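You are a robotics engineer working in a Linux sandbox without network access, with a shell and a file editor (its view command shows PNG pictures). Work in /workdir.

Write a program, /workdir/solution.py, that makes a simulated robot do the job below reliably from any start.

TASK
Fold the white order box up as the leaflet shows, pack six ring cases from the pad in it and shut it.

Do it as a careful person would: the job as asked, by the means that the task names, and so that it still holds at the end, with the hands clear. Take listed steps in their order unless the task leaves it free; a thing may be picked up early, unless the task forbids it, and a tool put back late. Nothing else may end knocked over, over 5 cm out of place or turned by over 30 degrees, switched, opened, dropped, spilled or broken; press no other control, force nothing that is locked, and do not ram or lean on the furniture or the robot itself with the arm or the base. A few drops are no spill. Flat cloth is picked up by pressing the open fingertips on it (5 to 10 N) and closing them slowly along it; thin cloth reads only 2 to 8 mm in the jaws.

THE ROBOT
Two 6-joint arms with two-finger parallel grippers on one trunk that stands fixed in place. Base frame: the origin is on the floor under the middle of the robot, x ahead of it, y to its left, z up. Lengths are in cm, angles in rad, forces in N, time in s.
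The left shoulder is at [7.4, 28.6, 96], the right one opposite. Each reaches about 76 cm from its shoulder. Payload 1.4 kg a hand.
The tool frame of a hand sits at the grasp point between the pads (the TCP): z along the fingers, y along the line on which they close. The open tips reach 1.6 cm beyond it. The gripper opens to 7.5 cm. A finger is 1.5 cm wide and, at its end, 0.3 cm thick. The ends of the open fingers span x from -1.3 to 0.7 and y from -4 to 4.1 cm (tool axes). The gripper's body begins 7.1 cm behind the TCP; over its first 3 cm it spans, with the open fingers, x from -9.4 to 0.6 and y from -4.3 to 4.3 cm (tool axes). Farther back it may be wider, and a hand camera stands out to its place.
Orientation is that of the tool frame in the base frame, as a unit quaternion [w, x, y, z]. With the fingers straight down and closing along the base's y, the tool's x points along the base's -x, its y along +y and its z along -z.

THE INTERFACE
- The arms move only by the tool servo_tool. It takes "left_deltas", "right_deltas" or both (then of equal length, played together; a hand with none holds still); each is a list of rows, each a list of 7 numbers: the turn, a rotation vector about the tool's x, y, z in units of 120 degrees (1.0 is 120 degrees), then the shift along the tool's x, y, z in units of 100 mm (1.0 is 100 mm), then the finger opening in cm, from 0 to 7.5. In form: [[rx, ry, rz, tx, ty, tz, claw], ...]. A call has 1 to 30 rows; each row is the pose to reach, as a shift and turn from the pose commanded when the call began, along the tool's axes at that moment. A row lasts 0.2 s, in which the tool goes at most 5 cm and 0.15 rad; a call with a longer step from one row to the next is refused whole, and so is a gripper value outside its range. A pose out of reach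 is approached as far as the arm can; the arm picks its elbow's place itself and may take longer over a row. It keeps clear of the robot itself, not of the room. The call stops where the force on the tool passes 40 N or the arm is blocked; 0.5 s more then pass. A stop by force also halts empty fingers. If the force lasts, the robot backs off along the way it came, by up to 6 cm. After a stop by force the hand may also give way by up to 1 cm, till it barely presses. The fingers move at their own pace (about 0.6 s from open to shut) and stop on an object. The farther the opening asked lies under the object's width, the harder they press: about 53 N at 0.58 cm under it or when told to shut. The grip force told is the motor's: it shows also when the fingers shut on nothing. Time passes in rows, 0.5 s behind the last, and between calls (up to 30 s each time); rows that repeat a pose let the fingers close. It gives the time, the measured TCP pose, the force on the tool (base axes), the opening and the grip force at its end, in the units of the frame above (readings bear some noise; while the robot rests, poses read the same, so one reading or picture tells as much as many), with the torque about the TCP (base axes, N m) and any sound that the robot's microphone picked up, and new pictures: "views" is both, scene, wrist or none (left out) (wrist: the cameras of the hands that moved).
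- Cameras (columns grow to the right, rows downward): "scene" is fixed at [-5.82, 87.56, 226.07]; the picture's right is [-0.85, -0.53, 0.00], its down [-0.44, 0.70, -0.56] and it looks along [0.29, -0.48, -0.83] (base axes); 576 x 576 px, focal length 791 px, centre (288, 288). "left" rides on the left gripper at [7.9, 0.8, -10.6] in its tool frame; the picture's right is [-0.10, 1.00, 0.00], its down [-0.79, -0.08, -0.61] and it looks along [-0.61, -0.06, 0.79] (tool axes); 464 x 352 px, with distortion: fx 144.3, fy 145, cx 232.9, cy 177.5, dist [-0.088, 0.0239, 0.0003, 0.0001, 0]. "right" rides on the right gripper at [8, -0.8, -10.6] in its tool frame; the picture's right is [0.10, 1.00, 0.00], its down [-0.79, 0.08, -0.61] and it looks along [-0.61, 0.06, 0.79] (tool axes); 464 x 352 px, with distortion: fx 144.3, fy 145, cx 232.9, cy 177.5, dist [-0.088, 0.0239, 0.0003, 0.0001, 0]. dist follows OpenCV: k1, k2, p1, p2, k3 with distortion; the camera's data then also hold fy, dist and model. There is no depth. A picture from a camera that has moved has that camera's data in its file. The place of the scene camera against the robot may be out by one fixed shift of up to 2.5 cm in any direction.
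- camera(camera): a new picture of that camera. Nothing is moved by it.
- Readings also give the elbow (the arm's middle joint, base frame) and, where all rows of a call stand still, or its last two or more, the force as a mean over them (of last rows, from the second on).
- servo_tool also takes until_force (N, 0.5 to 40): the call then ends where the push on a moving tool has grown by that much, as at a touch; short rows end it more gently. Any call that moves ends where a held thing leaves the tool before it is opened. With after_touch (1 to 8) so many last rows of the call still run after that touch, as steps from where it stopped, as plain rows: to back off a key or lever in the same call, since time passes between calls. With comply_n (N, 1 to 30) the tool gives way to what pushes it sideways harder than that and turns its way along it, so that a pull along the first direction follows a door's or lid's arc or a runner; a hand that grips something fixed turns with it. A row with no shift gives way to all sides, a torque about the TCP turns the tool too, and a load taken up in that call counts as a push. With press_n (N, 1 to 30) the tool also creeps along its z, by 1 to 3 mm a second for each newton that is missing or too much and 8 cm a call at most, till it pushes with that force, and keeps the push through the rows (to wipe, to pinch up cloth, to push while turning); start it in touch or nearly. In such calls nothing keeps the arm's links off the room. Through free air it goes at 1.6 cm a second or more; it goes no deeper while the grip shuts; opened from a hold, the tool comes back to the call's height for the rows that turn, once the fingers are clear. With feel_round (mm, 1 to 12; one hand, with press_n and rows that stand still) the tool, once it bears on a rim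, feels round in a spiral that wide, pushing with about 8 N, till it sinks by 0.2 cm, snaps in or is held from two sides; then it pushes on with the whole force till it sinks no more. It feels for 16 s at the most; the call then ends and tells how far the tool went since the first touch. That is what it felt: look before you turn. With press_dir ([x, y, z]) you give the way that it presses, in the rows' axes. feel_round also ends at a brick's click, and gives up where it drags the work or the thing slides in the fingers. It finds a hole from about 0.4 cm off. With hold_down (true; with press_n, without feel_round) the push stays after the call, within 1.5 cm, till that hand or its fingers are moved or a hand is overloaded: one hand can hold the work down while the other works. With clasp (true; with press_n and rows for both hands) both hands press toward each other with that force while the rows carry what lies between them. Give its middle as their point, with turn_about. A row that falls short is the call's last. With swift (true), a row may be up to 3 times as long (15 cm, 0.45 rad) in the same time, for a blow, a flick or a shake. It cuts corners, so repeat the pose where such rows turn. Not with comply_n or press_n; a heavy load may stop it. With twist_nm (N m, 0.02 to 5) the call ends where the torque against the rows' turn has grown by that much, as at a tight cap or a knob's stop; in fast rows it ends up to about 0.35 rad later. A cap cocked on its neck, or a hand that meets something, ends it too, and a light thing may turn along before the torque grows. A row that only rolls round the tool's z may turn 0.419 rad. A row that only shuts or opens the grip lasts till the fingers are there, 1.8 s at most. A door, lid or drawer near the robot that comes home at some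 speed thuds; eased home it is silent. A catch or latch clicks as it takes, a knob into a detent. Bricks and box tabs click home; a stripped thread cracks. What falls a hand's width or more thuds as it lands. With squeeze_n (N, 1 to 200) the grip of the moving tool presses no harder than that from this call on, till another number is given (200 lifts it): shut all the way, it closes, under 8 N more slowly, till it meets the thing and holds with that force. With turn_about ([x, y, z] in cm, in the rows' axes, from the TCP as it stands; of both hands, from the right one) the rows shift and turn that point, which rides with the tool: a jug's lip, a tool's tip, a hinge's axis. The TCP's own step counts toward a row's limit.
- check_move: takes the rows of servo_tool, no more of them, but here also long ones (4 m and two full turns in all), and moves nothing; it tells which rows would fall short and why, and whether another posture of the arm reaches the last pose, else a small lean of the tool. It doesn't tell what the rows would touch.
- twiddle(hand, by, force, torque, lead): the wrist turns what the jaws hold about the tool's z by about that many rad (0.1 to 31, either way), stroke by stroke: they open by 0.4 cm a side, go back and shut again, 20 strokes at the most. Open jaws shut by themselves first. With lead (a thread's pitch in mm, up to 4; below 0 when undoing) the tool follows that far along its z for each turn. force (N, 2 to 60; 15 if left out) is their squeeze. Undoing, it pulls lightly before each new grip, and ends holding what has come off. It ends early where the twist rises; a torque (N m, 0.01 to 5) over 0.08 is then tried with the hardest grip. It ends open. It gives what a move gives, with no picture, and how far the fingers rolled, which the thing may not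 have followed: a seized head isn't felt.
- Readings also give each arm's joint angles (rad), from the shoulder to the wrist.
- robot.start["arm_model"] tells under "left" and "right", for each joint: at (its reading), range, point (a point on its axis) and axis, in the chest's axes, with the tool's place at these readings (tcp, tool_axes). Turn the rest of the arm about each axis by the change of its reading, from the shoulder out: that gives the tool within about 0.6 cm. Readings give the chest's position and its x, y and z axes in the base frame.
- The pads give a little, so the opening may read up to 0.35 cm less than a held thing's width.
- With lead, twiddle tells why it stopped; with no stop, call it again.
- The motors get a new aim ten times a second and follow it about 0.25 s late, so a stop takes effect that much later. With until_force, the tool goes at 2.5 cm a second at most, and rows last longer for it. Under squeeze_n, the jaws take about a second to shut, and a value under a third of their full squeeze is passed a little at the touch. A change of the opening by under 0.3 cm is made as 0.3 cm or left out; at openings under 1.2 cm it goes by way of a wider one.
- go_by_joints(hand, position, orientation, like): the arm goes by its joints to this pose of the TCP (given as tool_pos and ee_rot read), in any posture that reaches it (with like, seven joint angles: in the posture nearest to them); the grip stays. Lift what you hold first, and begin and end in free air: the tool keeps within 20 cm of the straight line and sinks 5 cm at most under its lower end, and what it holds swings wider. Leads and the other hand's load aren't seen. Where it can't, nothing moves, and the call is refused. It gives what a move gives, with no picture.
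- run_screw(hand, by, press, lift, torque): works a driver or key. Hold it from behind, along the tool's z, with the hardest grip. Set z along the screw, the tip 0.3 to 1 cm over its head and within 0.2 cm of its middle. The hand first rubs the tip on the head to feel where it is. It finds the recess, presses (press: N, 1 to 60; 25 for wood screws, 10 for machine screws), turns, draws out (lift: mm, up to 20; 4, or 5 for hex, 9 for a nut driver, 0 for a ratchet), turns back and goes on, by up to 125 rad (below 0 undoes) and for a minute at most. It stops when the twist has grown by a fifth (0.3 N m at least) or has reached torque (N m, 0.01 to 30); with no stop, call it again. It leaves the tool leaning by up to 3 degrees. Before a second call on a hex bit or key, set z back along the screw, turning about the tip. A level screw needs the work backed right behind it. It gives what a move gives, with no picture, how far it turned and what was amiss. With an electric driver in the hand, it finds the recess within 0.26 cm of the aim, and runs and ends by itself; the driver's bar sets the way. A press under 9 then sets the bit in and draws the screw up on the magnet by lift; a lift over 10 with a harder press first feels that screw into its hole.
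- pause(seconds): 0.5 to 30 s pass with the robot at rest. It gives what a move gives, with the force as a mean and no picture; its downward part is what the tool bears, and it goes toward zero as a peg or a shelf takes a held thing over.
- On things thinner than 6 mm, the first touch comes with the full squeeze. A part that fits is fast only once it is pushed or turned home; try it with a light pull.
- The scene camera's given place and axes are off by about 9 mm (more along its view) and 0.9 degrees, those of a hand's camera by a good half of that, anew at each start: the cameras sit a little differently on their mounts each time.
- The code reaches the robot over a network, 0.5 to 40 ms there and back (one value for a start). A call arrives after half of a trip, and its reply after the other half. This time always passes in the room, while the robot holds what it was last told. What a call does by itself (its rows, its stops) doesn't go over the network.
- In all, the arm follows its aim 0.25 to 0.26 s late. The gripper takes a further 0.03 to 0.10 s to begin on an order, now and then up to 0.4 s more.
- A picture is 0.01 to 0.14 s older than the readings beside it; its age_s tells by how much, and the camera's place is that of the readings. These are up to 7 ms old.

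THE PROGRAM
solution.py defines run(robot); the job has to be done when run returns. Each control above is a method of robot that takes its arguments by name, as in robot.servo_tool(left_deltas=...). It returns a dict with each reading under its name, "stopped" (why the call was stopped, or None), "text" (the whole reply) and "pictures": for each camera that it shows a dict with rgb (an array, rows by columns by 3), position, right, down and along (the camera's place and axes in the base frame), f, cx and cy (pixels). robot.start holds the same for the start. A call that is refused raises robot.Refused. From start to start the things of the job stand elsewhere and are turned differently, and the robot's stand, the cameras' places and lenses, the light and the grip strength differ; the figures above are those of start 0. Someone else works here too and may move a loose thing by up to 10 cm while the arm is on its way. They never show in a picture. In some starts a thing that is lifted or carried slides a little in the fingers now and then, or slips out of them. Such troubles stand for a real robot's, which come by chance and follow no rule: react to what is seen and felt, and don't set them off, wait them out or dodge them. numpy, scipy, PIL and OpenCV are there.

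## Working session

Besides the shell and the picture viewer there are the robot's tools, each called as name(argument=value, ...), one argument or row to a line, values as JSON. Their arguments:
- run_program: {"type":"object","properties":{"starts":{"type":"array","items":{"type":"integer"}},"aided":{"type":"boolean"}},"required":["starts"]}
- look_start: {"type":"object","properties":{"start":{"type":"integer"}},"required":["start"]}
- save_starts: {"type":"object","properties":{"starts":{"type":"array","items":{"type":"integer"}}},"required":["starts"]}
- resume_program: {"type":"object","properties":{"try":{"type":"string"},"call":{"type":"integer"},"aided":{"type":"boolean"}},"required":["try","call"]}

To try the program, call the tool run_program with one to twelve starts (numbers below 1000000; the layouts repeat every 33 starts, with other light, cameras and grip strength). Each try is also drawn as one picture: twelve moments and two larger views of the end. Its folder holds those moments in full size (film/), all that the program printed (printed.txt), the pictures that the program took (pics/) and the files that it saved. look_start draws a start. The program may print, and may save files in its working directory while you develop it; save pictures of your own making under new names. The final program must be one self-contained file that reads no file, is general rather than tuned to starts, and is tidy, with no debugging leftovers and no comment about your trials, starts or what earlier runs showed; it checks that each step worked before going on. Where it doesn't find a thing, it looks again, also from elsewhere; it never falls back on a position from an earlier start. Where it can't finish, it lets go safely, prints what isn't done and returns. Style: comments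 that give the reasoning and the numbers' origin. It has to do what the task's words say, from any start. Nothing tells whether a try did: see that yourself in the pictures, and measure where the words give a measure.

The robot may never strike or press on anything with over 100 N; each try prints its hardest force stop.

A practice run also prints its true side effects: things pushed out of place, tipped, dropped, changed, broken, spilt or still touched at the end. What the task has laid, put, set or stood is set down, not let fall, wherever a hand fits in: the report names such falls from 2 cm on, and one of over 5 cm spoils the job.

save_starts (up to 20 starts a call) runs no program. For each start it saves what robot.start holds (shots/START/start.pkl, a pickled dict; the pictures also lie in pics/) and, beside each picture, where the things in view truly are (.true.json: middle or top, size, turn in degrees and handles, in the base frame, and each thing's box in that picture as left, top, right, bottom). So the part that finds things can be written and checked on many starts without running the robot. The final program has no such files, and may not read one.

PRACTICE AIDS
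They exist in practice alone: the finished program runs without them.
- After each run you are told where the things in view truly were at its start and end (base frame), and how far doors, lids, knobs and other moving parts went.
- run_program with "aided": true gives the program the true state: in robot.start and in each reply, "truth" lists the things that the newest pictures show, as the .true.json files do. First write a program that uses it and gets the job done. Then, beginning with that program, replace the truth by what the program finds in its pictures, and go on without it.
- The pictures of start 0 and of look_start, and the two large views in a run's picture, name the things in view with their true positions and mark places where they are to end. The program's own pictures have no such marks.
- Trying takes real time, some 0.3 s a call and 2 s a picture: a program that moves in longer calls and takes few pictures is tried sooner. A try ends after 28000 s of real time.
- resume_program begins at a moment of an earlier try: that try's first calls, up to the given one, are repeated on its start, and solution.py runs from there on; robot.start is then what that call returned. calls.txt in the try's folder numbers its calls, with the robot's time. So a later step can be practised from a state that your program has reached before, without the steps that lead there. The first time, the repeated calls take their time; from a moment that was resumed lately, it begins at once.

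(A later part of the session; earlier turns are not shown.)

```bash
cd /workdir; cat src/a_core.py src/b_model.py
```

```text
"""Fold the white order box, pack six ring cases in it and shut it.

Lengths are in cm, forces in N and angles in degrees, except joint angles and rotation vectors (rad).
"""
import re
from itertools import product

import cv2
import numpy as np
from scipy.optimize import least_squares
from scipy.spatial.transform import Rotation

TABLE = 75.0                                    # height of the table's top
UP = np.array([0.0, 0.0, 1.0])
TIP = np.array([-0.3, 0.0, 1.6])                # middle between the fingers' ends, in tool axes
OPEN = 7.5
DOWN = np.diag([-1.0, 1.0, -1.0])               # fingers down, the camera on the robot's side


class Trouble(Exception):
    """A step that did not work and cannot be made good."""


class OutOfReach(Trouble):
    """A pose that the arm cannot take."""


def sin(degrees):
    return np.sin(np.radians(degrees))


def cos(degrees):
    return np.cos(np.radians(degrees))


def unit(v):
    return np.asarray(v, float) / np.linalg.norm(v)


def turn(vector):
    return Rotation.from_rotvec(vector).as_matrix()


def turn_of(R):
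    return Rotation.from_matrix(R).as_rotvec()


def yawed(degrees):
    return turn(np.radians(degrees) * UP)


def wrapped(degrees):
    return (degrees + 180) % 360 - 180


def tool_axes(along, closing):
    """Orientation with the fingers pointing `along` and closing as nearly along `closing` as they can."""
    z = unit(along)
    y = unit(closing - z * (z @ closing))
    return np.column_stack([np.cross(y, z), y, z])


# ---------------------------------------------------------------------------------------------- arms

class Arm:
    """Closed-form model of one arm (lengths from robot.start["arm_model"]) and its calibration.

    A waypoint is an array of the six joint angles, as the motors read them, and the finger opening.
    """
    LOW = np.array([-2.583, -1.536, 0.45, -1.536, 0.035, -2.059])     # the elbow is kept off full stretch
    HIGH = np.array([3.019, 2.059, 3.054, 1.536, 3.107, 2.059])
    STIFFNESS = np.array([7500, 7500, 7500, 1000, 1000, 1000.0])      # N cm per rad, measured by pressing
    UPPER, FORE, BEND = 26.4, 25.23, 0.2402

    def __init__(self, name, start):
        self.name = name
        self.side = 1 if name == 'right' else -1
        self.root = np.array([6.0, -30.0 * self.side, 96.0])
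        self.offsets = np.zeros(6)              # true joint angles less the readings
        self.shift = np.zeros(3)                # true place of the arm less the nominal one
        self.mount = np.zeros(6)                # turn and shift of the camera on its mount, in tool axes
        self.read(start)
        self.sent = np.r_[self.q, min(OPEN, self.width)]      # the waypoint that the robot aims at
        self.lost = False                       # whether a stop has left that aim in doubt

    def read(self, reply):
        self.q = np.delete(reply[self.name + '_joint angles'], 2)     # the third reading is a dummy
        self.width = reply[self.name + '_gripper_width']
        self.grip = reply[self.name + '_grasp_force']
        self.force = np.array(reply[self.name + '_ft_force'])
        w, x, y, z = reply[self.name + '_ee_rot']
        self.reading = np.array(reply[self.name + '_tool_pos']), Rotation.from_quat([x, y, z, w]).as_matrix()

    def forward(self, q):
        """Nominal TCP position, tool axes and Jacobian at joint angles q."""
        azimuth = self.side * q[0]
        out = np.array([np.cos(azimuth), np.sin(azimuth), 0])
        across = np.cross(UP, out)

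        def link(angle):
            return out * np.sin(angle) + UP * np.cos(angle)

        shoulder = self.root + 2 * out
        elbow = shoulder + self.UPPER * link(q[1])
        wrist = elbow + self.FORE * link(q[1] + q[2] - self.BEND)
        stem = link(q[1] + q[2] + q[3])
        centre = wrist + 7.4 * stem
        x0 = np.cross(across, stem)
        swing = self.side * (np.pi / 2 - q[4])
        z = stem * np.cos(swing) + across * np.sin(swing)
        x = x0 * np.cos(self.side * q[5]) + np.cross(z, x0) * np.sin(self.side * q[5])
        p = centre + 4.4 * x + 16.64 * z
        axes = np.array([self.side * UP, across, across, across, self.side * x0, self.side * z])
        points = np.array([self.root, shoulder, elbow, wrist, centre, centre])
        return p, np.column_stack([x, np.cross(z, x), z]), np.c_[np.cross(axes, p - points), axes].T

    def inverse(self, p, R):
        """Nominal joint angles for a TCP pose; NaN where the pose is too far."""
        centre = p - 4.4 * R[:, 0] - 16.64 * R[:, 2] - self.root
        azimuth = np.arctan2(centre[1], centre[0])
        out = np.array([np.cos(azimuth), np.sin(azimuth), 0])
        across = np.cross(UP, out)
        z = R[:, 2]
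        pitch = np.arctan2(z @ out, z[2]) % (2 * np.pi)
        stem = out * np.sin(pitch) + UP * np.cos(pitch)
        wrist = centre - 7.4 * stem
        r, h = wrist @ out - 2, wrist[2]
        c = (r * r + h * h - self.UPPER ** 2 - self.FORE ** 2) / (2 * self.UPPER * self.FORE)
        if abs(c) > 1:
            return np.full(6, np.nan)
        fold = np.arccos(c)
        raised = np.arctan2(r, h) - np.arctan2(self.FORE * np.sin(fold), self.UPPER + self.FORE * c)
        x0 = np.cross(across, stem)
        return np.array([self.side * azimuth, raised, fold + self.BEND, pitch - raised - fold - self.BEND,
                         np.pi / 2 - self.side * np.arcsin(np.clip(z @ across, -1, 1)),
                         self.side * np.arctan2(R[:, 0] @ np.cross(z, x0), R[:, 0] @ x0)])

    def slack(self, waypoint):
        """How far (rad) a waypoint keeps off the joints' limits; below 0 it is out of reach."""
        q = waypoint[:6]
        return -1.0 if np.isnan(q).any() else min((q - self.LOW).min(), (self.HIGH - q).min())

    def facing(self, point, pitch=0.0):
        """Tool axes for an unbent wrist at this point, the fingers pitched outward from straight down."""
        return yawed(np.degrees(np.arctan2(*(point - self.root)[1::-1]))) @ turn([0, -np.radians(pitch), 0]) @ DOWN

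    def tip(self, q=None):
        """True middle between the fingers' ends, and true tool axes."""
        p, R, _ = self.forward((self.q if q is None else q[:6]) + self.offsets)
        return p + self.shift + R @ TIP, R

    def aim(self, tip, R, opening, push=None, at=None):
        """Waypoint that truly puts the fingers' ends at `tip`, pushing with the force `push` at the point `at`.

        The joints are springs, so a force is made by commanding each joint past its place by torque / stiffness.
        """
        p = tip - R @ TIP
        q = self.inverse(p - self.shift, R)
        if push is not None and not np.isnan(q).any():
            lever = (tip if at is None else at) - p
            q = q + self.forward(q)[2].T @ np.r_[push, np.cross(lever, push)] / self.STIFFNESS
        return np.r_[q - self.offsets, opening]


class Rig:
    """The robot: plays waypoints on one arm or both and keeps the readings."""

    def __init__(self, robot):
        self.robot = robot
        self.left, self.right = self.arms = [Arm(name, robot.start) for name in ('left', 'right')]
        self.reply = robot.start

    def take(self, reply):
        self.reply = reply
        for arm in self.arms:
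            arm.read(reply)
        return reply

    @staticmethod
    def rows_between(arm, a, b):
        """Rows needed from waypoint a to b: a row may go 5 cm and 0.15 rad."""
        steps = np.linspace(a[:6], b[:6], 5)
        poses = [arm.forward(q)[:2] for q in steps]
        pace = max(max(np.linalg.norm(p1 - p0) / 4.6, np.linalg.norm(turn_of(R0.T @ R1)) / 0.14)
                   for (p0, R0), (p1, R1) in zip(poses, poses[1:]))
        return max(1, int(np.ceil(4 * pace)))

    @staticmethod
    def rows(arm, way):
        """Waypoints as the robot takes them: turns and shifts from its present aim, in the tool's axes."""
        p0, R0, _ = arm.forward(arm.sent)
        poses = [arm.forward(w) for w in way]
        return {arm.name + '_deltas': [[*(turn_of(R0.T @ R) / np.radians(120)).tolist(), *(R0.T @ (p - p0) / 10).tolist(),
                                        float(np.clip(w[6], 0, OPEN))] for w, (p, R, _) in zip(way, poses)]}

    def clear(self, arm, way, slack=0.03):
        """Whether an arm can take these waypoints without meeting its limits, the trunk or the other arm."""
        if min(map(arm.slack, way)) < slack:
            return False
        some = list(np.linspace(arm.sent, way[0], 4)[1:-1]) + [way[i] for i in np.linspace(0, len(way) - 1, 12).astype(int)]
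        return 'fall short' not in self.robot.check_move(**self.rows(arm, some))['text']

    def steps(self, arm, way):
        return [w for a, b in zip([arm.sent, *way], way) for w in np.linspace(a, b, self.rows_between(arm, a, b) + 1)[1:]]

    def move(self, arm, *way, **options):
        """Take an arm through waypoints. True if it got to the end."""
        if min(map(arm.slack, way)) < -0.03:
            raise OutOfReach(f'the {arm.name} hand cannot reach')
        steps, slides = self.steps(arm, way), 0
        while steps:
            part, steps = steps[:30], steps[30:]
            reply = self.take(self.robot.servo_tool(**self.rows(arm, part), **options))
            arm.sent = part[-1]
            if reply['stopped'] or 'out of reach' in reply['text']:
                log('   STOP', why(self))
                self.after_stop(arm)
                slides += 1
                if 'left the tool' not in str(reply['stopped']) or slides > 4:
                    return False
                # Card that slides between the fingers ends a call as if it were lost. Here it is meant to slide.
                row = int(re.search(r'stopped in row (\d+)', reply['text'])[1])
                steps = self.steps(arm, part[row - 1:] + steps)
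        return True

    def after_stop(self, arm):
        """After a stop both arms aim at about where they are. The other one may have been pressing, and does so again."""
        other = self.left if arm is self.right else self.right
        aim = other.sent
        for each in self.arms:
            each.sent, each.lost = np.r_[each.q, each.sent[6]], True
        if abs(aim - other.sent).max() > 0.05:
            self.take(self.robot.servo_tool(**self.rows(other, self.steps(other, [aim]))))
            other.sent = aim

    def fly(self, arm, *way):
        """A move that ends in free air. Rows are relative, so an aim that is in doubt is set anew there."""
        self.move(arm, *way)
        if arm.lost or abs(arm.q - way[-1][:6]).max() > 0.05:
            p, R, _ = arm.forward(way[-1])
            x, y, z, w = Rotation.from_matrix(R).as_quat()
            try:
                self.take(self.robot.go_by_joints(hand=arm.name, position=p.tolist(), orientation=[w, x, y, z],
                                                  like=np.insert(way[-1][:6], 2, 0).tolist()))
            except self.robot.Refused as refusal:
                log('   REFUSED', str(refusal)[:200])
                raise OutOfReach(f'the {arm.name} hand cannot get there') from refusal
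            log('   resync', arm.name, (arm.q - way[-1][:6]).round(3), self.reply['t'])
            arm.sent, arm.lost = np.r_[way[-1][:6], arm.sent[6]], False

    def travel(self, arm, goal):
        """Go from one place in free air to another, raised where the way by the joints would sag."""
        lowest, way = min(arm.tip(arm.sent)[0][2], arm.tip(goal)[0][2]), []
        for w in np.linspace(arm.sent, goal, 2 + self.rows_between(arm, arm.sent, goal) // 4)[1:-1]:
            tip, R = arm.tip(w)
            raised = arm.aim(tip + max(0, lowest - tip[2]) * UP, R, w[6])
            way += [raised if arm.slack(raised) > 0 else w]
        self.fly(arm, *way, goal)

    def park(self, arm):
        """Take a hand up and out of the other's way."""
        goal = arm.aim(np.array([28, -38.0 * arm.side, 100]), DOWN, OPEN)
        if abs(goal - arm.sent).max() > 0.01:
            self.travel(arm, goal)

    def first_clear(self, arm, ways, slack=0.03):
        """The first of some lists of waypoints that the arm can take, or None."""
        return next((way for way in ways if self.clear(arm, way, slack)), None)

    def picture(self, name):
        return self.robot.camera(camera=name)['pictures'][name]


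# ----------------------------------------------------------------------------------------------- box
# Box axes: origin on the table under the middle of the floor panel, Y toward the lid, z up. The left side is at -X.
# The blank's outline and creases were measured in rectified pictures of it.

CARD = 0.3
SIDE_X, EAR_Y, FRONT_Y, TOP_Y, INNER_Y, INNER_END = 10.15, 7.82, -8.16, -13.05, -13.75, -18.55
BACK_Y, LID_Y, FLAP_Y, FLAP_END, WING_X = 8.16, 12.96, 28.35, 32.35, 9.76
SIDE_WIDTH, WING_WIDTH = 4.93, 4.14


def mirrored(points):
    return [(-x, y) for x, y in points][::-1]


def box_panels():
    """name: (parent, a point of its crease, the crease's axis, outline), all as the blank lies flat."""
    def both(points):
        return points + mirrored(points)

    table = {
        'floor': (None, (0, 0), (1, 0), both([(SIDE_X, FRONT_Y), (SIDE_X, BACK_Y)])),
        'front wall': ('floor', (0, FRONT_Y), (-1, 0), both([(10.3, TOP_Y), (10.3, FRONT_Y)])),
        'wall top': ('front wall', (0, TOP_Y), (-1, 0), both([(9.9, INNER_Y), (9.9, TOP_Y)])),
        'inner wall': ('wall top', (0, INNER_Y), (-1, 0), both(
            [(3.85, INNER_END), (3.95, -18.85), (7.2, -18.85), (7.3, INNER_END), (9.6, INNER_END), (9.9, INNER_Y)])),
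        'back wall': ('floor', (0, BACK_Y), (1, 0), both([(10.2, BACK_Y), (10.2, LID_Y)])),
        'lid': ('back wall', (0, LID_Y), (1, 0), both([(WING_X, LID_Y), (WING_X, FLAP_Y)])),
        'lid flap': ('lid', (0, FLAP_Y), (1, 0), both([(9.22, FLAP_Y), (8.1, FLAP_END)])),
    }
    edge = SIDE_X + SIDE_WIDTH
    for hand, s in (('left', -1), ('right', 1)):
        mine = list if s > 0 else mirrored
        side = hand + ' side'
        table[side] = ('floor', (s * SIDE_X, 0), (0, -s),
                       mine([(SIDE_X, -EAR_Y), (edge, -EAR_Y), (edge, EAR_Y), (SIDE_X, EAR_Y)]))
        table[hand + ' front ear'] = (side, (0, -EAR_Y), (-1, 0), mine(
            [(10.55, -14.0), (13.95, -14.0), (14.9, -12.0), (14.9, -EAR_Y), (10.55, -EAR_Y)]))
        table[hand + ' back ear'] = (side, (0, EAR_Y), (1, 0), mine(
            [(10.55, EAR_Y), (14.9, EAR_Y), (14.9, 11.4), (13.95, 13.35), (10.55, 13.35)]))
        table[hand + ' lid wing'] = ('lid', (s * WING_X, 0), (0, -s), mine(
            [(WING_X, 13.6), (11.2, 14.2), (12.2, 15.3), (13.9, 18.2), (13.9, 26.0), (WING_X, 27.6)]))
    return {name: (parent, np.array([*point, CARD / 2]), np.array([*axis, 0.0]), np.array(outline, float))
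            for name, (parent, point, axis, outline) in table.items()}


PANELS = box_panels()


class Box:
    """Where the box is and how far each crease is folded."""

    def __init__(self, x, y, yaw, angles=None):
        self.x, self.y, self.yaw = x, y, yaw
        self.angles = dict.fromkeys(PANELS, 0.0) | (angles or {})

    @property
    def axes(self):
        return yawed(self.yaw)

    def at(self, X, Y, z=0.0):
        """A point given in box axes, in the base frame."""
        return self.axes @ [X, Y, z] + [self.x, self.y, TABLE]

    def local(self, point):
        return (point - np.array([self.x, self.y, TABLE])) @ self.axes

    def folded(self, angles):
        """The same box with some creases at other angles."""
        return Box(self.x, self.y, self.yaw, self.angles | angles)

    def panel_poses(self):
        """For each panel, the turn and shift that take its flat coordinates to the base frame."""
        poses = {'floor': (self.axes, self.at(0, 0))}
        for name, (parent, point, axis, _) in PANELS.items():
            if parent:
                R, (Rp, tp) = turn(axis * np.radians(self.angles[name])), poses[parent]
                poses[name] = Rp @ R, Rp @ (point - R @ point) + tp
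        return poses


def within(outline, xy):
    """Which of the points xy lie inside a polygon."""
    x, y = np.asarray(xy)[:, :1], np.asarray(xy)[:, 1:2]
    a, b = outline, np.roll(outline, -1, 0)
    crossing = (b[:, 0] - a[:, 0]) * (y - a[:, 1]) / (b[:, 1] - a[:, 1] + 1e-12) + a[:, 0]
    return (((a[:, 1] > y) != (b[:, 1] > y)) & (x < crossing)).sum(1) % 2 == 1
```

```bash
cd /workdir; cat src/c_vis.py src/c_wfind.py
```

```text
# -------------------------------------------------------------------------------------------- seeing

class View:
    """A picture with its camera; a hand camera's pose follows the arm's calibration."""

    def __init__(self, picture, arm=None):
        self.data, self.arm = picture, arm
        self.rgb = np.asarray(picture['rgb'])
        u, _, v = np.linalg.svd(np.column_stack([picture['right'], picture['down'], picture['along']]))
        self.R, self.p, self.nudge = u @ v, np.array(picture['position'], float), np.zeros(6)
        if arm:
            p, R = arm.reading
            self.q = arm.q
            self.on_tool = R.T @ self.R, R.T @ (self.p - p)
            self.settle()

    def settle(self):
        self.R, self.p = self.placed(self.arm.offsets, self.arm.shift, self.arm.mount)

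    def placed(self, offsets, shift, mount):
        p, R, _ = self.arm.forward(self.q + offsets)
        return R @ turn(mount[:3]) @ self.on_tool[0], p + shift + R @ (self.on_tool[1] + mount[3:])

    def pixels(self, local):
        """Pixel coordinates of points given in the camera's axes."""
        depth = np.maximum(local[..., 2], 1e-3)
        x, y = local[..., 0] / depth, local[..., 1] / depth
        if 'dist' in self.data:
            k1, k2, p1, p2, _ = self.data['dist']
            r2 = np.minimum(x * x + y * y, 9)
            s = 1 + k1 * r2 + k2 * r2 * r2
            x, y = x * s + 2 * p1 * x * y + p2 * (r2 + 2 * x * x), y * s + p1 * (r2 + 2 * y * y) + 2 * p2 * x * y
        d = self.data                           # the given centre counts from a pixel's corner
        return np.stack([d['f'] * x + d['cx'], d.get('fy', d['f']) * y + d['cy']], -1) - 0.5

    def project(self, points):
        return self.pixels((points - self.p) @ self.R)


def sample(image, uv):
    uv = uv.astype(np.float32)
    return cv2.remap(image, uv[..., 0], uv[..., 1], cv2.INTER_LINEAR, borderMode=cv2.BORDER_REPLICATE)


def flat_outline(step=0.5):
    """Points on the flat blank's rim, with their outward normals."""
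    points, normals = [], []
    for *_, outline in PANELS.values():
        for a, b in zip(outline, np.roll(outline, -1, 0)):
            n = int(np.linalg.norm(b - a) / step)
            if n:
                normal = unit([b[1] - a[1], a[0] - b[0]])
                p = a + (b - a) * ((np.arange(n) + 0.5) / n)[:, None]
                free = ~np.any([within(other, p + gap * normal)
                                for *_, other in PANELS.values() for gap in (0.1, 0.6, 1.2)], 0)
                points += [[*xy, CARD] for xy in p[free]]
                normals += [[*normal, 0]] * free.sum()
    return np.array(points), np.array(normals)


RIM, RIM_NORMALS = flat_outline()


def fit_flat(view, box, spans=(16, 12, 8, 6, 4, 3, 2, 2)):
    """The camera's pose in box axes, from the flat blank's rim; None if the rim doesn't fit."""
    Rc, pc = box.axes.T @ view.R, box.local(view.p)
    grey = cv2.GaussianBlur(view.rgb.astype(np.float32)[:, :, [0, 2]].mean(2), (0, 0), 0.7)
    white = np.percentile(grey, 90)
    for span in spans:
        def seen(points, x=np.zeros(6)):
            return view.pixels((points - pc - x[3:]) @ Rc @ turn(x[:3]))

        uv = seen(RIM)
        along = seen(RIM + 0.05 * np.cross(RIM_NORMALS, UP)) - uv
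        normal = np.c_[along[:, 1], -along[:, 0]] / (np.linalg.norm(along, axis=1)[:, None] + 1e-9)
        normal *= np.sign(((seen(RIM + 0.05 * RIM_NORMALS) - uv) * normal).sum(1))[:, None]
        s = np.arange(-span - 1.5, span + 1.6, 0.25)
        profile = sample(grey, uv[:, None] + normal[:, None] * s[None, :, None])
        drop = profile[:, :-4] - profile[:, 4:]
        k, i = np.argmax(drop[:, 4:-4], 1) + 4, np.arange(len(uv))
        a, b, c = drop[i, k - 1], drop[i, k], drop[i, k + 1]
        found = uv + normal * (s[2:-2][k] + 0.25 * np.clip(0.5 * (a - c) / (a - 2 * b + c - 1e-6), -1, 1))[:, None]
        good = ((((RIM - pc) @ Rc)[:, 2] > 2) & (uv > 3).all(1) & (uv < np.array(grey.shape[::-1]) - 4).all(1)
                & (b > 0.04 * white) & (profile.min(1) > 0.3 * white))
        if good.sum() < 40:
            return None

        def misfit(x):
            return ((seen(RIM[good], x) - found[good]) * normal[good]).sum(1)

        x = np.zeros(6)
        for round_ in range(5):
            r = misfit(x)
            J = np.column_stack([(misfit(x + e * 1e-4) - r) / 1e-4 for e in np.eye(6)])
            weight = 1 / (1 + (r / max(0.4, span / 4 / (1 + round_))) ** 2)
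            x -= np.linalg.solve(J.T @ (J * weight[:, None]) + np.diag([100] * 3 + [0.1] * 3), J.T @ (weight * r))
        error = np.median(abs(misfit(x)))
        Rc, pc = Rc @ turn(x[:3]), pc + x[3:]
    return (Rc, pc) if error < 0.25 and good.sum() > 90 else None


def calibrate(rig, box, sightings, touches):
    """Fit both arms' errors and the blank's place. Gives the misfits, in units of what is usual.

    sightings: (view, camera pose in box axes); touches: (arm, joint angles with the fingers' ends on the blank).
    """
    home = np.array([0, 0.3, 1.6, 1.24, np.pi / 2, 0])        # fingers down in front of the shoulder
    spread = np.r_[np.radians([0.5, 0.4, 1, 4, 2, 3]), [np.inf] * 3, np.radians([0.4] * 3), [0.5] * 3]

    def misfit(x):
        guess, r = Box(*x[30:]), []
        for view, (Rc, pc) in sightings:
            own = x[:15] if view.arm is rig.left else x[15:30]
            R, p = view.placed(own[:6], own[6:9], own[9:])
            r += [turn_of(R @ (guess.axes @ Rc).T) / np.radians(0.25), (p - guess.at(*pc)) / 0.1]
        for arm, q in touches:
            own = x[:15] if arm is rig.left else x[15:30]
            p, R, _ = arm.forward(q + own[:6])
            lowest = (p + own[6:9] + R @ TIP)[2] - 0.7 * abs(R[2, 0])      # the fingers' ends are 1.4 cm wide
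            r += [[(lowest - TABLE - CARD) / (0.03 + 0.2 * abs(R[2, 0]))]]
        for arm, own in zip(rig.arms, (x[:15], x[15:30])):
            # The readings are within some millimetres at the fingers, however far the hand is turned.
            r += [own / spread, (arm.forward(home + own[:6])[0] + own[6:9] - arm.forward(home)[0]) / 0.4]
        return np.concatenate(r)

    x = np.concatenate([np.r_[arm.offsets, arm.shift, arm.mount] for arm in rig.arms] + [[box.x, box.y, box.yaw]])
    fit = least_squares(misfit, x, loss='soft_l1', f_scale=1.5, x_scale='jac', max_nfev=15)
    for arm, own in zip(rig.arms, (fit.x[:15], fit.x[15:30])):
        arm.offsets, arm.shift, arm.mount = own[:6], own[6:9], own[9:]
    box.x, box.y, box.yaw = fit.x[30:]
    return abs(fit.fun)


# ---------------------------------------------------------------------------------- finding things

CELL = 0.5
GRID = np.dstack(np.meshgrid(np.arange(5, 85, CELL), np.arange(-55, 75, CELL), indexing='ij'))
CASE, CASE_HEIGHT, PAD = 4.0, 2.6, 0.6          # a ring case's width and height, and the pad's thickness


def from_above(view, image, height=0.0):
    """An image that belongs to a view, laid out on GRID at a height over the table, and which cells it shows."""
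    points = np.dstack([GRID, np.full(GRID.shape[:2], TABLE + height)])
    uv, sight = view.project(points), points - view.p
    shows = ((uv > 1).all(2) & (uv < np.array(image.shape[1::-1]) - 2).all(2) &
             (sight @ view.R[:, 2] > 0.4 * np.linalg.norm(sight, axis=2)))
    return sample(image, uv), shows


def find_blank(view, yaws):
    """The flat blank, which is lighter than what is round it, and the share of its rim that the picture shows."""
    grey, shows = from_above(view, cv2.GaussianBlur(view.rgb.mean(2, dtype=np.float32), (0, 0), 0.7), CARD)
    fall = -np.dstack(np.gradient(cv2.GaussianBlur(np.log(grey + 10), (0, 0), 1.3))) * shows[..., None]
    fall = (fall / np.hypot(np.linalg.norm(fall, axis=2, keepdims=True), 0.02)).astype(np.float32)
    half, fits = int(35 / CELL), []
    for yaw in yaws:
        i, j = (np.round(RIM @ yawed(yaw).T / CELL).astype(int)[:, :2] + half).T
        rim = np.zeros((2 * half + 1, 2 * half + 1, 2), np.float32)
        np.add.at(rim, (i, j), (RIM_NORMALS @ yawed(yaw).T)[:, :2] / len(RIM))
        score = sum(cv2.filter2D(fall[..., k], -1, rim[..., k], borderType=cv2.BORDER_CONSTANT) for k in (0, 1))
        fits += [(Box(*GRID.reshape(-1, 2)[score.argmax()], wrapped(yaw)), score.max())]
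    return max(fits, key=lambda fit: fit[1])


def tints(view):
    """How green (floor, pad) and how blue (ring cases) each pixel is, from 0 to 1, free of the camera's colour cast."""
    rgb = cv2.GaussianBlur(view.rgb.astype(np.float32), (0, 0), 0.6)
    light = rgb.min(2)
    white = np.median(rgb[light >= np.percentile(light, 75)], 0)          # table and card
    red, green, blue = np.moveaxis(np.log(rgb / white + 0.06), 2, 0)
    return np.clip((green - red - 0.1) / 0.15, 0, 1), np.clip((blue - green - 0.1) / 0.25, 0, 1)


def table_edge(views):
    """The x of the table's near edge, which runs along y: the green floor shows on the robot's side of it."""
    maps = [from_above(view, tints(view)[0]) for view in views]
    count = np.sum([shows for _, shows in maps], (0, 2))
    green = np.sum([green * shows for green, shows in maps], (0, 2)) / np.maximum(count, 1)
    xs = GRID[:, 0, 0]
    steps = (green[:-2] - green[2:]) * (count[:-2] > 100) * (xs[:-2] < 40)
    return xs[steps.argmax() + 1] if steps.max() > 0.1 else xs[np.argmax(count > 100)]


def case_rim(view, centre, yaw, grown):
    """Pixels round the outline of a ring case that is larger by `grown` on each side, from those of its centre."""
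    corners = np.array([*product((-1, 1), repeat=3)]) * (np.array([CASE, CASE, CASE_HEIGHT]) / 2 + grown)
    hull = cv2.convexHull((view.project(centre + corners @ yawed(yaw).T) - view.project(centre)).astype(np.float32))[:, 0]
    ring = np.r_[hull, hull[:1]]
    way = np.r_[0, np.cumsum(np.linalg.norm(np.diff(ring, axis=0), axis=1))]
    return np.column_stack([np.interp(np.linspace(0, way[-1], 60), way, side) for side in ring.T])


def fit_case(view, blue, centre):
    """Centre and yaw of the ring case near `centre`, and how well it is blue within its outline and not outside."""
    yaw = 0.0
    for reach, swing, margin in ((1.5, 45, 0.5), (0.4, 12, 0.25), (0.12, 4, 0.2)):
        centres = centre + [(x, y, 0) for x, y in product(np.linspace(-reach, reach, 9), repeat=2)]
        uv, yaws = view.project(centres)[:, None], yaw + np.linspace(-swing, swing, 9)
        scores = np.array([(sample(blue, uv + case_rim(view, centre, a, -margin)) -
                            sample(blue, uv + case_rim(view, centre, a, margin))).mean(1) for a in yaws])
        i, j = np.unravel_index(scores.argmax(), scores.shape)
        centre, yaw = centres[j], yaws[i]
    return centre, yaw, scores.max()


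def find_cases(view, height=PAD):
    """Centre, yaw and score of each ring case in view, taking them to stand at this height over the table."""
    blue = cv2.morphologyEx(tints(view)[1], cv2.MORPH_CLOSE, np.ones((3, 3)))     # they carry a white print
    plan, shows = from_above(view, blue, height + CASE_HEIGHT / 2)
    filled, cases = cv2.blur(plan * shows, (9, 9)), []
    while filled.max() > 0.5:
        spot = GRID.reshape(-1, 2)[filled.argmax()]
        centre, yaw, score = fit_case(view, blue, np.r_[spot, TABLE + height + CASE_HEIGHT / 2])
        filled[np.linalg.norm(GRID - spot, axis=2) < 3.5] = 0
        if score > 0.4 and all(np.linalg.norm(centre - other) > 3.5 for other, *_ in cases):
            cases.append((centre, yaw, score))
    return cases
```

```bash
cd /workdir; cat src/c_wtrack.py src/c_xsurvey.py exp35.py
```

```text
# ------------------------------------------------------------------------------- following the box

def panel_edges(step=0.7):
    """For each panel, points along its rim and its crease as the blank lies flat: place, outward normal, is it cut."""
    edges = {}
    for name, (parent, point, axis, outline) in PANELS.items():
        rows = []
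        for a, b in zip(outline, np.roll(outline, -1, 0)):
            count, normal = max(1, round(np.linalg.norm(b - a) / step)), unit([b[1] - a[1], a[0] - b[0]])
            for p in a + (b - a) * ((np.arange(count) + 0.5) / count)[:, None]:
                joined = [other for other in PANELS if other != name and within(PANELS[other][3], [p + 0.1 * normal])[0]]
                if joined in ([], [parent]):
                    rows.append([*p, CARD / 2, *normal, 0, not joined])
        if name == 'floor':                     # the two slots look like cut edges from above
            rows += [[s * X, -7.67, CARD / 2, 0, 1, 0, 1] for s in (1, -1) for X in np.arange(4.2, 7.2, step)]
        edges[name] = np.array(rows, float)
    return edges


EDGES = panel_edges()
CHANCE = 0.3                                    # a pixel that looks less like an edge than this speaks against one
BINS = 8                                        # directions in which a picture's edges are told apart


def with_children(names):
    names = set(names)
    for name, (parent, *_) in PANELS.items():
        if parent in names:
            names.add(name)
    return [name for name in PANELS if name in names]


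class Clues:
    """How much each pixel of a picture looks like an edge of the card, from 0 to 1, for each direction of the edge."""

    def __init__(self, view):
        self.view = view
        rgb = view.rgb.astype(np.float32)
        grey = rgb.mean(2)
        white = np.percentile(grey, 90)
        smooth = cv2.GaussianBlur(np.log(rgb + 0.1 * white), (0, 0), 0.9)
        x, y = (cv2.Sobel(smooth, -1, *order, scale=1 / 8) for order in ((1, 0), (0, 1)))
        xx, xy, yy = (cv2.Sobel(smooth, -1, *order, scale=1 / 4) for order in ((2, 0), (1, 1), (0, 2)))
        energy = []
        for c, s in zip(cos(np.arange(BINS) * 180 / BINS), sin(np.arange(BINS) * 180 / BINS)):
            # An edge is a step, or the dark line of a cut face, or both.
            step, line = x * c + y * s, np.maximum(0, xx * c * c + 2 * xy * c * s + yy * s * s)
            energy += [np.sqrt((step ** 2 + 1.4 * line ** 2).mean(2))]
        strongest = cv2.dilate(np.max(energy, 0), np.ones((5, 5)))
        # The hands, which are black, say nothing either way.
        dark = cv2.morphologyEx((grey < 0.33 * white).astype(np.uint8), cv2.MORPH_OPEN, np.ones((5, 5)))
        self.clear = 1 - cv2.dilate(dark, np.ones((7, 7))).astype(np.float32)
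        self.clear[:3] = self.clear[-3:] = self.clear[:, :3] = self.clear[:, -3:] = 0
        likeness = (np.array(energy) / (strongest + 0.002)) ** 2 * np.clip((strongest - 0.012) / 0.025, 0, 1)
        self.layers = ((likeness - CHANCE) * self.clear).astype(np.float32)

    def expected(self, box, names):
        """The points of these panels' edges that should show: place, normal in the picture, weight and panel."""
        view, poses, parts = self.view, box.panel_poses(), []
        for name in names:
            (R, t), rows = poses[name], EDGES[name]
            parent = PANELS[name][0]
            # A crease shows only where it is an outline, with one of its two panels turned away.
            if not parent or (view.p - t) @ R[:, 2] * ((view.p - poses[parent][1]) @ poses[parent][0][:, 2]) > 0:
                rows = rows[rows[:, 6] > 0]
            parts.append(np.c_[rows[:, :3] @ R.T + t, rows[:, 3:6] @ R.T, np.tile(R[:, 2], (len(rows), 1)), rows[:, 6],
                               np.full(len(rows), list(PANELS).index(name))])
        points, out, face, cut, panel = np.split(np.concatenate(parts), [3, 6, 9, 10], 1)
        sight = view.p - points
        sight /= np.linalg.norm(sight, axis=1)[:, None]
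        # Where the cut face is turned away, the edge is the rim of the face toward the camera.
        hidden = np.clip(1 - 4 * (sight * out).sum(1), 0, 1)
        points = points + CARD / 2 * face * (np.sign((sight * face).sum(1)) * hidden)[:, None]
        shows = sight @ view.R[:, 2] < -0.35
        for name, (R, t) in poses.items():
            local, eye = (points - t) @ R - CARD / 2 * UP, (view.p - t) @ R - CARD / 2 * UP
            share = local[:, 2] / (local[:, 2] - eye[2] + 1e-9)
            behind = (share > 0) & (share < 1) & (abs(local[:, 2]) > 0.2)
            shows[behind] &= ~within(PANELS[name][3], (local + share[:, None] * (eye - local))[behind])
        du, dv = (view.project(points + 0.1 * np.cross(face, out)) - view.project(points)).T
        length = np.hypot(du, dv) + 1e-9
        weight = np.clip(length * 2, 0.2, 1) * (0.5 + 0.5 * cut[:, 0])
        return points[shows], (np.c_[-dv, du] / length[:, None])[shows], weight[shows], panel[shows, 0].astype(int)

    def at(self, uv, normal):
        """The evidence at these pixels, for edges with these normals."""
        _, height, width = self.layers.shape
        uv = np.clip(uv, 0, [width - 1, height - 1])
        uv[..., 1] += height * (np.round(np.arctan2(normal[:, 1], normal[:, 0]) / np.pi * BINS) % BINS)
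        return sample(self.layers.reshape(-1, width), uv.reshape(-1, *uv.shape[-2:])).reshape(uv.shape[:-1])

    def score(self, box, names):
        points, normal, weight, _ = self.expected(box, names)
        return self.at(self.view.project(points), normal) @ weight if len(points) else 0.0


def slide_to_fit(box, clues, names, reach, swing, step=0.3):
    """Try the box at shifts of up to `reach` and turns of up to `swing`, and put it where its edges fit best."""
    shifts = np.array([(x, y, 0) for x, y in product(np.arange(-reach, reach + 1e-6, step), repeat=2)])
    turns = np.linspace(-swing, swing, 2 * int(np.ceil(swing / step / 4)) + 1)
    scores = np.zeros((len(turns), len(shifts)))
    for clue in clues:
        points, normal, weight, _ = clue.expected(box, names)
        for row, angle in zip(scores, turns if len(points) else []):
            turned = (points - box.at(0, 0)) @ yawed(angle).T + box.at(0, 0)
            row += clue.at(clue.view.project(turned + shifts[:, None]), normal) @ weight
    i, j = np.unravel_index(np.argmax(scores), scores.shape)
    box.x, box.y, box.yaw = box.x + shifts[j, 0], box.y + shifts[j, 1], box.yaw + turns[i]


def refine(box, clues, loose, span):
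    """One least-squares step toward the edges within `span` pixels. The cameras may give a little, as their poses err."""
    names, count = list(PANELS), 3 + len(loose)
    poses, size = box.panel_poses(), count + 6 * len(clues)
    spread = np.r_[2, 2, 0.1, [0.15] * len(loose), [*[np.radians(0.35)] * 3, *[0.15] * 3] * len(clues)]
    A, b = np.diag(spread ** -2.0), np.zeros(size)
    for i, clue in enumerate(clues):
        view, own = clue.view, slice(count + 6 * i, count + 6 * i + 6)
        points, normal, weight, panel = clue.expected(box, names)
        if not len(points):
            continue
        uv, s = view.project(points), np.arange(-span, span + 0.1, 0.25)
        profile = clue.at(uv + s[:, None, None] * normal, normal) - 0.15 * (s[:, None] / span) ** 2
        peak = np.maximum(0, profile - profile.max(0) + 0.15)
        found = s @ peak / peak.sum(0)
        weight = weight * (profile.max(0) > 0.1) * (abs(found) < span - 0.3) / (1 + (found / (0.35 * span)) ** 2) / 1.5 ** 2
        motions = np.zeros((size, len(points), 3))
        motions[:2], motions[2] = np.eye(3)[:2, None], np.cross(UP, points - box.at(0, 0))
        for motion, name in zip(motions[3:], loose):
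            (R, t), (_, point, axis, _) = poses[name], PANELS[name]
            moved = np.isin(panel, [names.index(n) for n in with_children([name])])
            motion[moved] = np.cross(R @ axis, points[moved] - R @ point - t)
        motions[own] = [*-np.cross(np.eye(3)[:, None], points - view.p), *-np.eye(3)[:, None].repeat(len(points), 1)]
        J = ((view.project(points + 1e-3 * motions) - uv) * normal).sum(2) / 1e-3
        A += J * weight @ J.T
        b += J @ (weight * found)
        b[own] -= view.nudge / spread[own] ** 2
    step = np.linalg.solve(A, b)
    box.x, box.y, box.yaw = box.x + step[0], box.y + step[1], box.yaw + np.degrees(step[2])
    for name, change in zip(loose, np.degrees(step[3:])):
        box.angles[name] += change
    for clue, own in zip(clues, step[count:].reshape(-1, 6)):
        clue.view.R, clue.view.p = turn(own[:3]) @ clue.view.R, clue.view.p + own[3:]
        clue.view.nudge += own


def agreement(box, clues, names=PANELS):
    """The share of the expected edges that the pictures show, and how many points that rests on."""
    total = count = 0
    for clue in clues:
        points, normal, weight, _ = clue.expected(box, names)
        if len(points):
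            uv = clue.view.project(points)
            total += clue.at(uv, normal) @ weight
            count += sample(clue.clear, uv[None])[0] @ weight
    return total / max(count, 1) + CHANCE, count


def follow(box, clues, loose=(), reach=3.0, swing=9):
    """Fit the box's place, and the angles of the `loose` creases, to pictures."""
    slide_to_fit(box, clues, [name for name in PANELS if name not in with_children(loose)], reach, swing)
    for name in loose:
        moved = with_children([name])
        box.angles[name] = max(np.arange(0.0, 126, 3), key=lambda a: sum(c.score(box.folded({name: a}), moved) for c in clues))
    for span in (3, 3, 2.5, 2, 2):
        refine(box, clues, loose, span)
    return agreement(box, clues)


# -------------------------------------------------------------------------------------------- survey

CAMERA, CAMERA_AXIS = np.array([7.9, 0, -10.6]), np.array([-0.61, 0, 0.79])       # in tool axes


def above(arm, point, opening=OPEN):
    """Waypoints with the fingers' ends at a point, ever more pitched. The camera sees what lies under them."""
    return ([arm.aim(point, arm.facing(point, pitch), opening)] for pitch in range(0, 60, 10))


def overviews(rig, arm, places):
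    """Views down on these places on the table, from as many of them as the arm can get over."""
    for x, y in places:
        way = rig.first_clear(arm, above(arm, np.array([x, y, TABLE + 19])))
        if way:
            rig.travel(arm, way[0])
            yield View(rig.picture(arm.name), arm)


def locate_blank(rig):
    """The blank's rough place: from the scene camera, or else from a hand's camera at several places."""
    def views():
        yield View(rig.picture('scene'))
        for arm in rig.arms:
            yield from overviews(rig, arm, [(42, y * arm.side) for y in (-35, -15, 5)])
            rig.park(arm)

    for view in views():
        box, share = find_blank(view, np.arange(-180, 180, 2.5))
        if share > (0.7 if view.arm else 0.6):
            return box
    raise Trouble('the flat box is not to be seen')


def survey_poses(arm, box, count):
    """Waypoints that show the blank from as different wrist postures as the arm allows."""
    options, middle = [], box.at(0, 3)
    middle += [max(0, 41 - middle[0]), min(0, arm.root[1] + 45 - middle[1]), 0]      # toward where the arm is free
    for y, distance, heading, pitch, slant in product((-13, -3, 7), (26, 31, 36), (-80, -40, 0, 40, 80),
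                                                      (-15, 0, 20), (-20, 0, 20)):
        target = middle + [-3, y, 0]
        R = arm.facing(target, pitch) @ turn(np.radians([slant, 0, 0])) @ yawed(heading)
        tip = target - R @ (distance * CAMERA_AXIS + CAMERA - TIP)
        x, y, z = tip - middle                  # low over the blank, or on the robot's side of it
        if 8 < z < 20 and tip[0] > 29 and x < 8 and y < 17 and arm.slack(arm.aim(tip, R, OPEN)) > 0.1:
            options.append(arm.aim(tip, R, OPEN))
    if not options:
        raise OutOfReach(f'the box is out of the {arm.name} hand\'s reach')
    options = np.array(options)
    chosen = [np.argmin(abs(options[:, 4:6] - [np.pi / 2, 0]).sum(1))]
    while len(chosen) < count:
        apart = np.linalg.norm((options[:, None, :6] - options[chosen, :6]) * [1, 1, 1, 1.5, 1.5, 0.6], axis=2)
        chosen.append(np.argmax(apart.min(1)))
    return sorted(options[chosen], key=lambda w: w[5])


def touch_blank(rig, arm, box, edge):
    """Press the shut fingers on the blank, which shows their true height. Gives the joint angles there."""
    def way(spot, pitch):
        R = arm.facing(spot, pitch)
        return ([arm.aim(spot + z * UP, R, 0) for z in (8, 3, 1.5, 0.8, 0.3)] +
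                [arm.aim(spot, R, 0, -f * UP) for f in (0, 4, 8, 10, 10)])

    spots = [box.at(X, Y, CARD) for X, Y in product((-7, 0, 7), (-16.5, -11, -4, 4, 17, 25))]
    spots = sorted((p for p in spots if p[0] > edge + 3), key=lambda p: abs(np.linalg.norm(p - arm.root) - 42))
    down = rig.first_clear(arm, (way(spot, pitch) for pitch in (0, 15, 30) for spot in spots[:4]))
    if not down:
        return []
    rig.travel(arm, down[0])
    touches = [(arm, arm.q)] if rig.move(arm, *down[1:]) else []
    rig.fly(arm, *down[3::-1])
    return touches


def survey(rig):
    """Find the flat blank and the table's edge, and calibrate both arms on the blank, whose shape is known.

    The hands stand some degrees off their readings, and the card is to be pinched to a millimetre.
    """
    for _ in range(3):
        for arm in rig.arms:
            rig.park(arm)
        box, sightings, touches, views = locate_blank(rig), [], [], []
        for arm in rig.arms[::-1]:
            rig.park(arm)
            views += [View(rig.picture(arm.name), arm)]
            for w in survey_poses(arm, box, 7):
                if rig.clear(arm, [w]):
                    rig.travel(arm, w)
                    views += [View(rig.picture(arm.name), arm)]
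                    found = fit_flat(views[-1], find_blank(views[-1], box.yaw + np.arange(-10, 11, 2.5))[0])
                    sightings += [(views[-1], found)] if found else []
            calibrate(rig, box, sightings, touches)
            for view in views:
                view.settle()
            edge = table_edge(views)
            touches += touch_blank(rig, arm, box, edge)
            if arm is rig.right:
                rig.park(arm)
        misfits = calibrate(rig, box, sightings, touches)
        log('survey', [sum(view.arm is arm for view, _ in sightings) for arm in rig.arms], len(touches), np.percentile(misfits, [50, 90, 100]), 'edge', edge)
        keep('survey', views, box)
        # Large misfits mean that the blank was moved in between.
        if all(sum(view.arm is arm for view, _ in sightings) >= 4 for arm in rig.arms) and misfits.max() < 8:
            return box, edge
    raise Trouble('the arms could not be calibrated on the flat box')

def run(robot):
    robot = Spy(robot); rig = Rig(robot)
    box, edge = survey(rig)
    T = TRUE['box']; log('box', box.x - T.x, box.y - T.y, wrapped(box.yaw - T.yaw), 't', rig.reply['t'], robot.n)
    for arm in rig.arms: log(arm.name, np.degrees(arm.offsets), arm.shift, np.degrees(arm.mount[:3]), arm.mount[3:])
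    rig.park(rig.left)
    views = []
    for v in overviews(rig, rig.right, [(48, -12), (48, -27)]):
        keep('pad', [v], box); cases = find_cases(v); log('cases', len(cases))
    R = rig.right
    for centre, yaw, _ in sorted(cases, key=lambda c: c[0][0])[::2]:
        yaw = (yaw + 45) % 90 - 45
        for slant in (20, 25, 30, 35, 40):
            w = case_grip(R, centre, yaw, slant, 6.2, 8)
            if R.slack(w) > 0.03:
                rig.travel(R, w); keep('case', [View(rig.picture('right'), R)], box); break
    pickle.dump((state_key(rig), [(a.offsets, a.shift, a.mount) for a in rig.arms], {'edge': edge, 'box': (box.x, box.y, box.yaw)}), open('state.pkl', 'wb'))
```

```bash
cd /workdir; for s in 33 34 46 47 50 52 62; do echo "== $s"; cut -c1-220 runs/085_start$s/log.txt | head -30; done
```

```text
== 33
survey [6, 5] 2 [0.48 1.43 4.49] edge 32.5
box 0.17 0.11 -0.0 t 58.8 56
left [-0.32  0.21 -0.31  5.83 -0.31 -2.4 ] [ 2.24 -0.08 -0.13] [0.24 0.25 0.09] [-0.2  -0.32  0.69]
right [-0.43 -0.04  0.32  1.36 -1.19  2.12] [ 0.75 -0.46 -0.08] [ 0.66  0.15 -0.01] [0.05 0.26 1.04]
cases 6
cases 7
== 34
survey [6, 5] 2 [0.49 1.54 8.21] edge 18.5
   resync right [ 0.   -0.01  0.01 -0.01 -0.01 -0.01] 72.7
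survey [5, 6] 2 [0.51 1.79 8.48] edge 18.5
survey [6, 5] 2 [0.47 1.61 8.6 ] edge 18.5
== 46
survey [4, 6] 2 [ 0.64  1.95 11.85] edge 29.0
   STOP left hand out of reach, approached as far as the arm can: row 6 (row 6: joint 4 at its end (1 is at the shoulder); short by 1.3 cm and 0.0 rad)
   REFUSED it found no way there; nothing moved
== 47
survey [6, 0] 2 [0.25 0.81 1.76] edge 28.5
survey [6, 5] 2 [0.35 1.22 6.26] edge 28.5
box 0.26 0.15 -0.06 t 118.0 113
left [-0.13 -0.48  1.05  1.52  1.94 -1.16] [ 1.18 -0.6   0.09] [ 0.08 -0.23  0.  ] [-0.36  0.17  0.07]
right [-0.01  0.25  0.77  3.16  0.03  3.39] [ 1.6  -0.36 -0.31] [-0.25 -0.37  0.03] [ 0.13  0.07 -0.04]
cases 6
cases 6
== 50
   resync left [-0.   -0.01  0.01 -0.01  0.   -0.  ] 51.6
survey [7, 3] 2 [0.42 1.48 3.94] edge 28.5
survey [5, 7] 2 [0.67 2.58 9.43] edge 28.5
   resync right [-0.    0.01 -0.    0.   -0.01 -0.  ] 139.4
   resync left [ 0.01 -0.02  0.03 -0.02  0.01  0.  ] 173.8
survey [4, 7] 2 [0.51 1.67 8.27] edge 28.5
== 52
survey [5, 3] 2 [0.43 1.27 1.7 ] edge 18.5
survey [5, 6] 2 [0.56 1.37 2.82] edge 18.5
box 0.16 0.27 -0.43 t 118.1 113
left [ 0.4  -0.39  0.04 -0.57  1.54  0.67] [-0.27  0.14 -0.16] [-0.05  0.14  0.02] [ 0.76 -0.04 -0.59]
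right [ 0.31  1.13 -0.14 -0.02  2.37 -4.12] [-0.03  0.51  0.59] [-0.51 -0.45 -0.03] [-0.2  -0.35 -0.28]
cases 5
cases 6
== 62
survey [6, 2] 2 [ 0.49  1.93 35.47] edge 34.5
survey [5, 4] 2 [0.4  1.15 3.71] edge 32.5
box 0.29 0.11 -0.46 t 118.2 113
left [-0.39 -0.32  1.14 -0.43 -1.65 -0.46] [0.54 0.26 0.39] [-0.46 -0.4   0.05] [ 0.09 -0.34 -0.39]
right [-0.03  0.49  0.89  0.95  0.79  0.43] [0.62 0.19 0.35] [ 0.53 -0.1  -0.07] [0.27 0.78 0.74]
cases 6
cases 6
```

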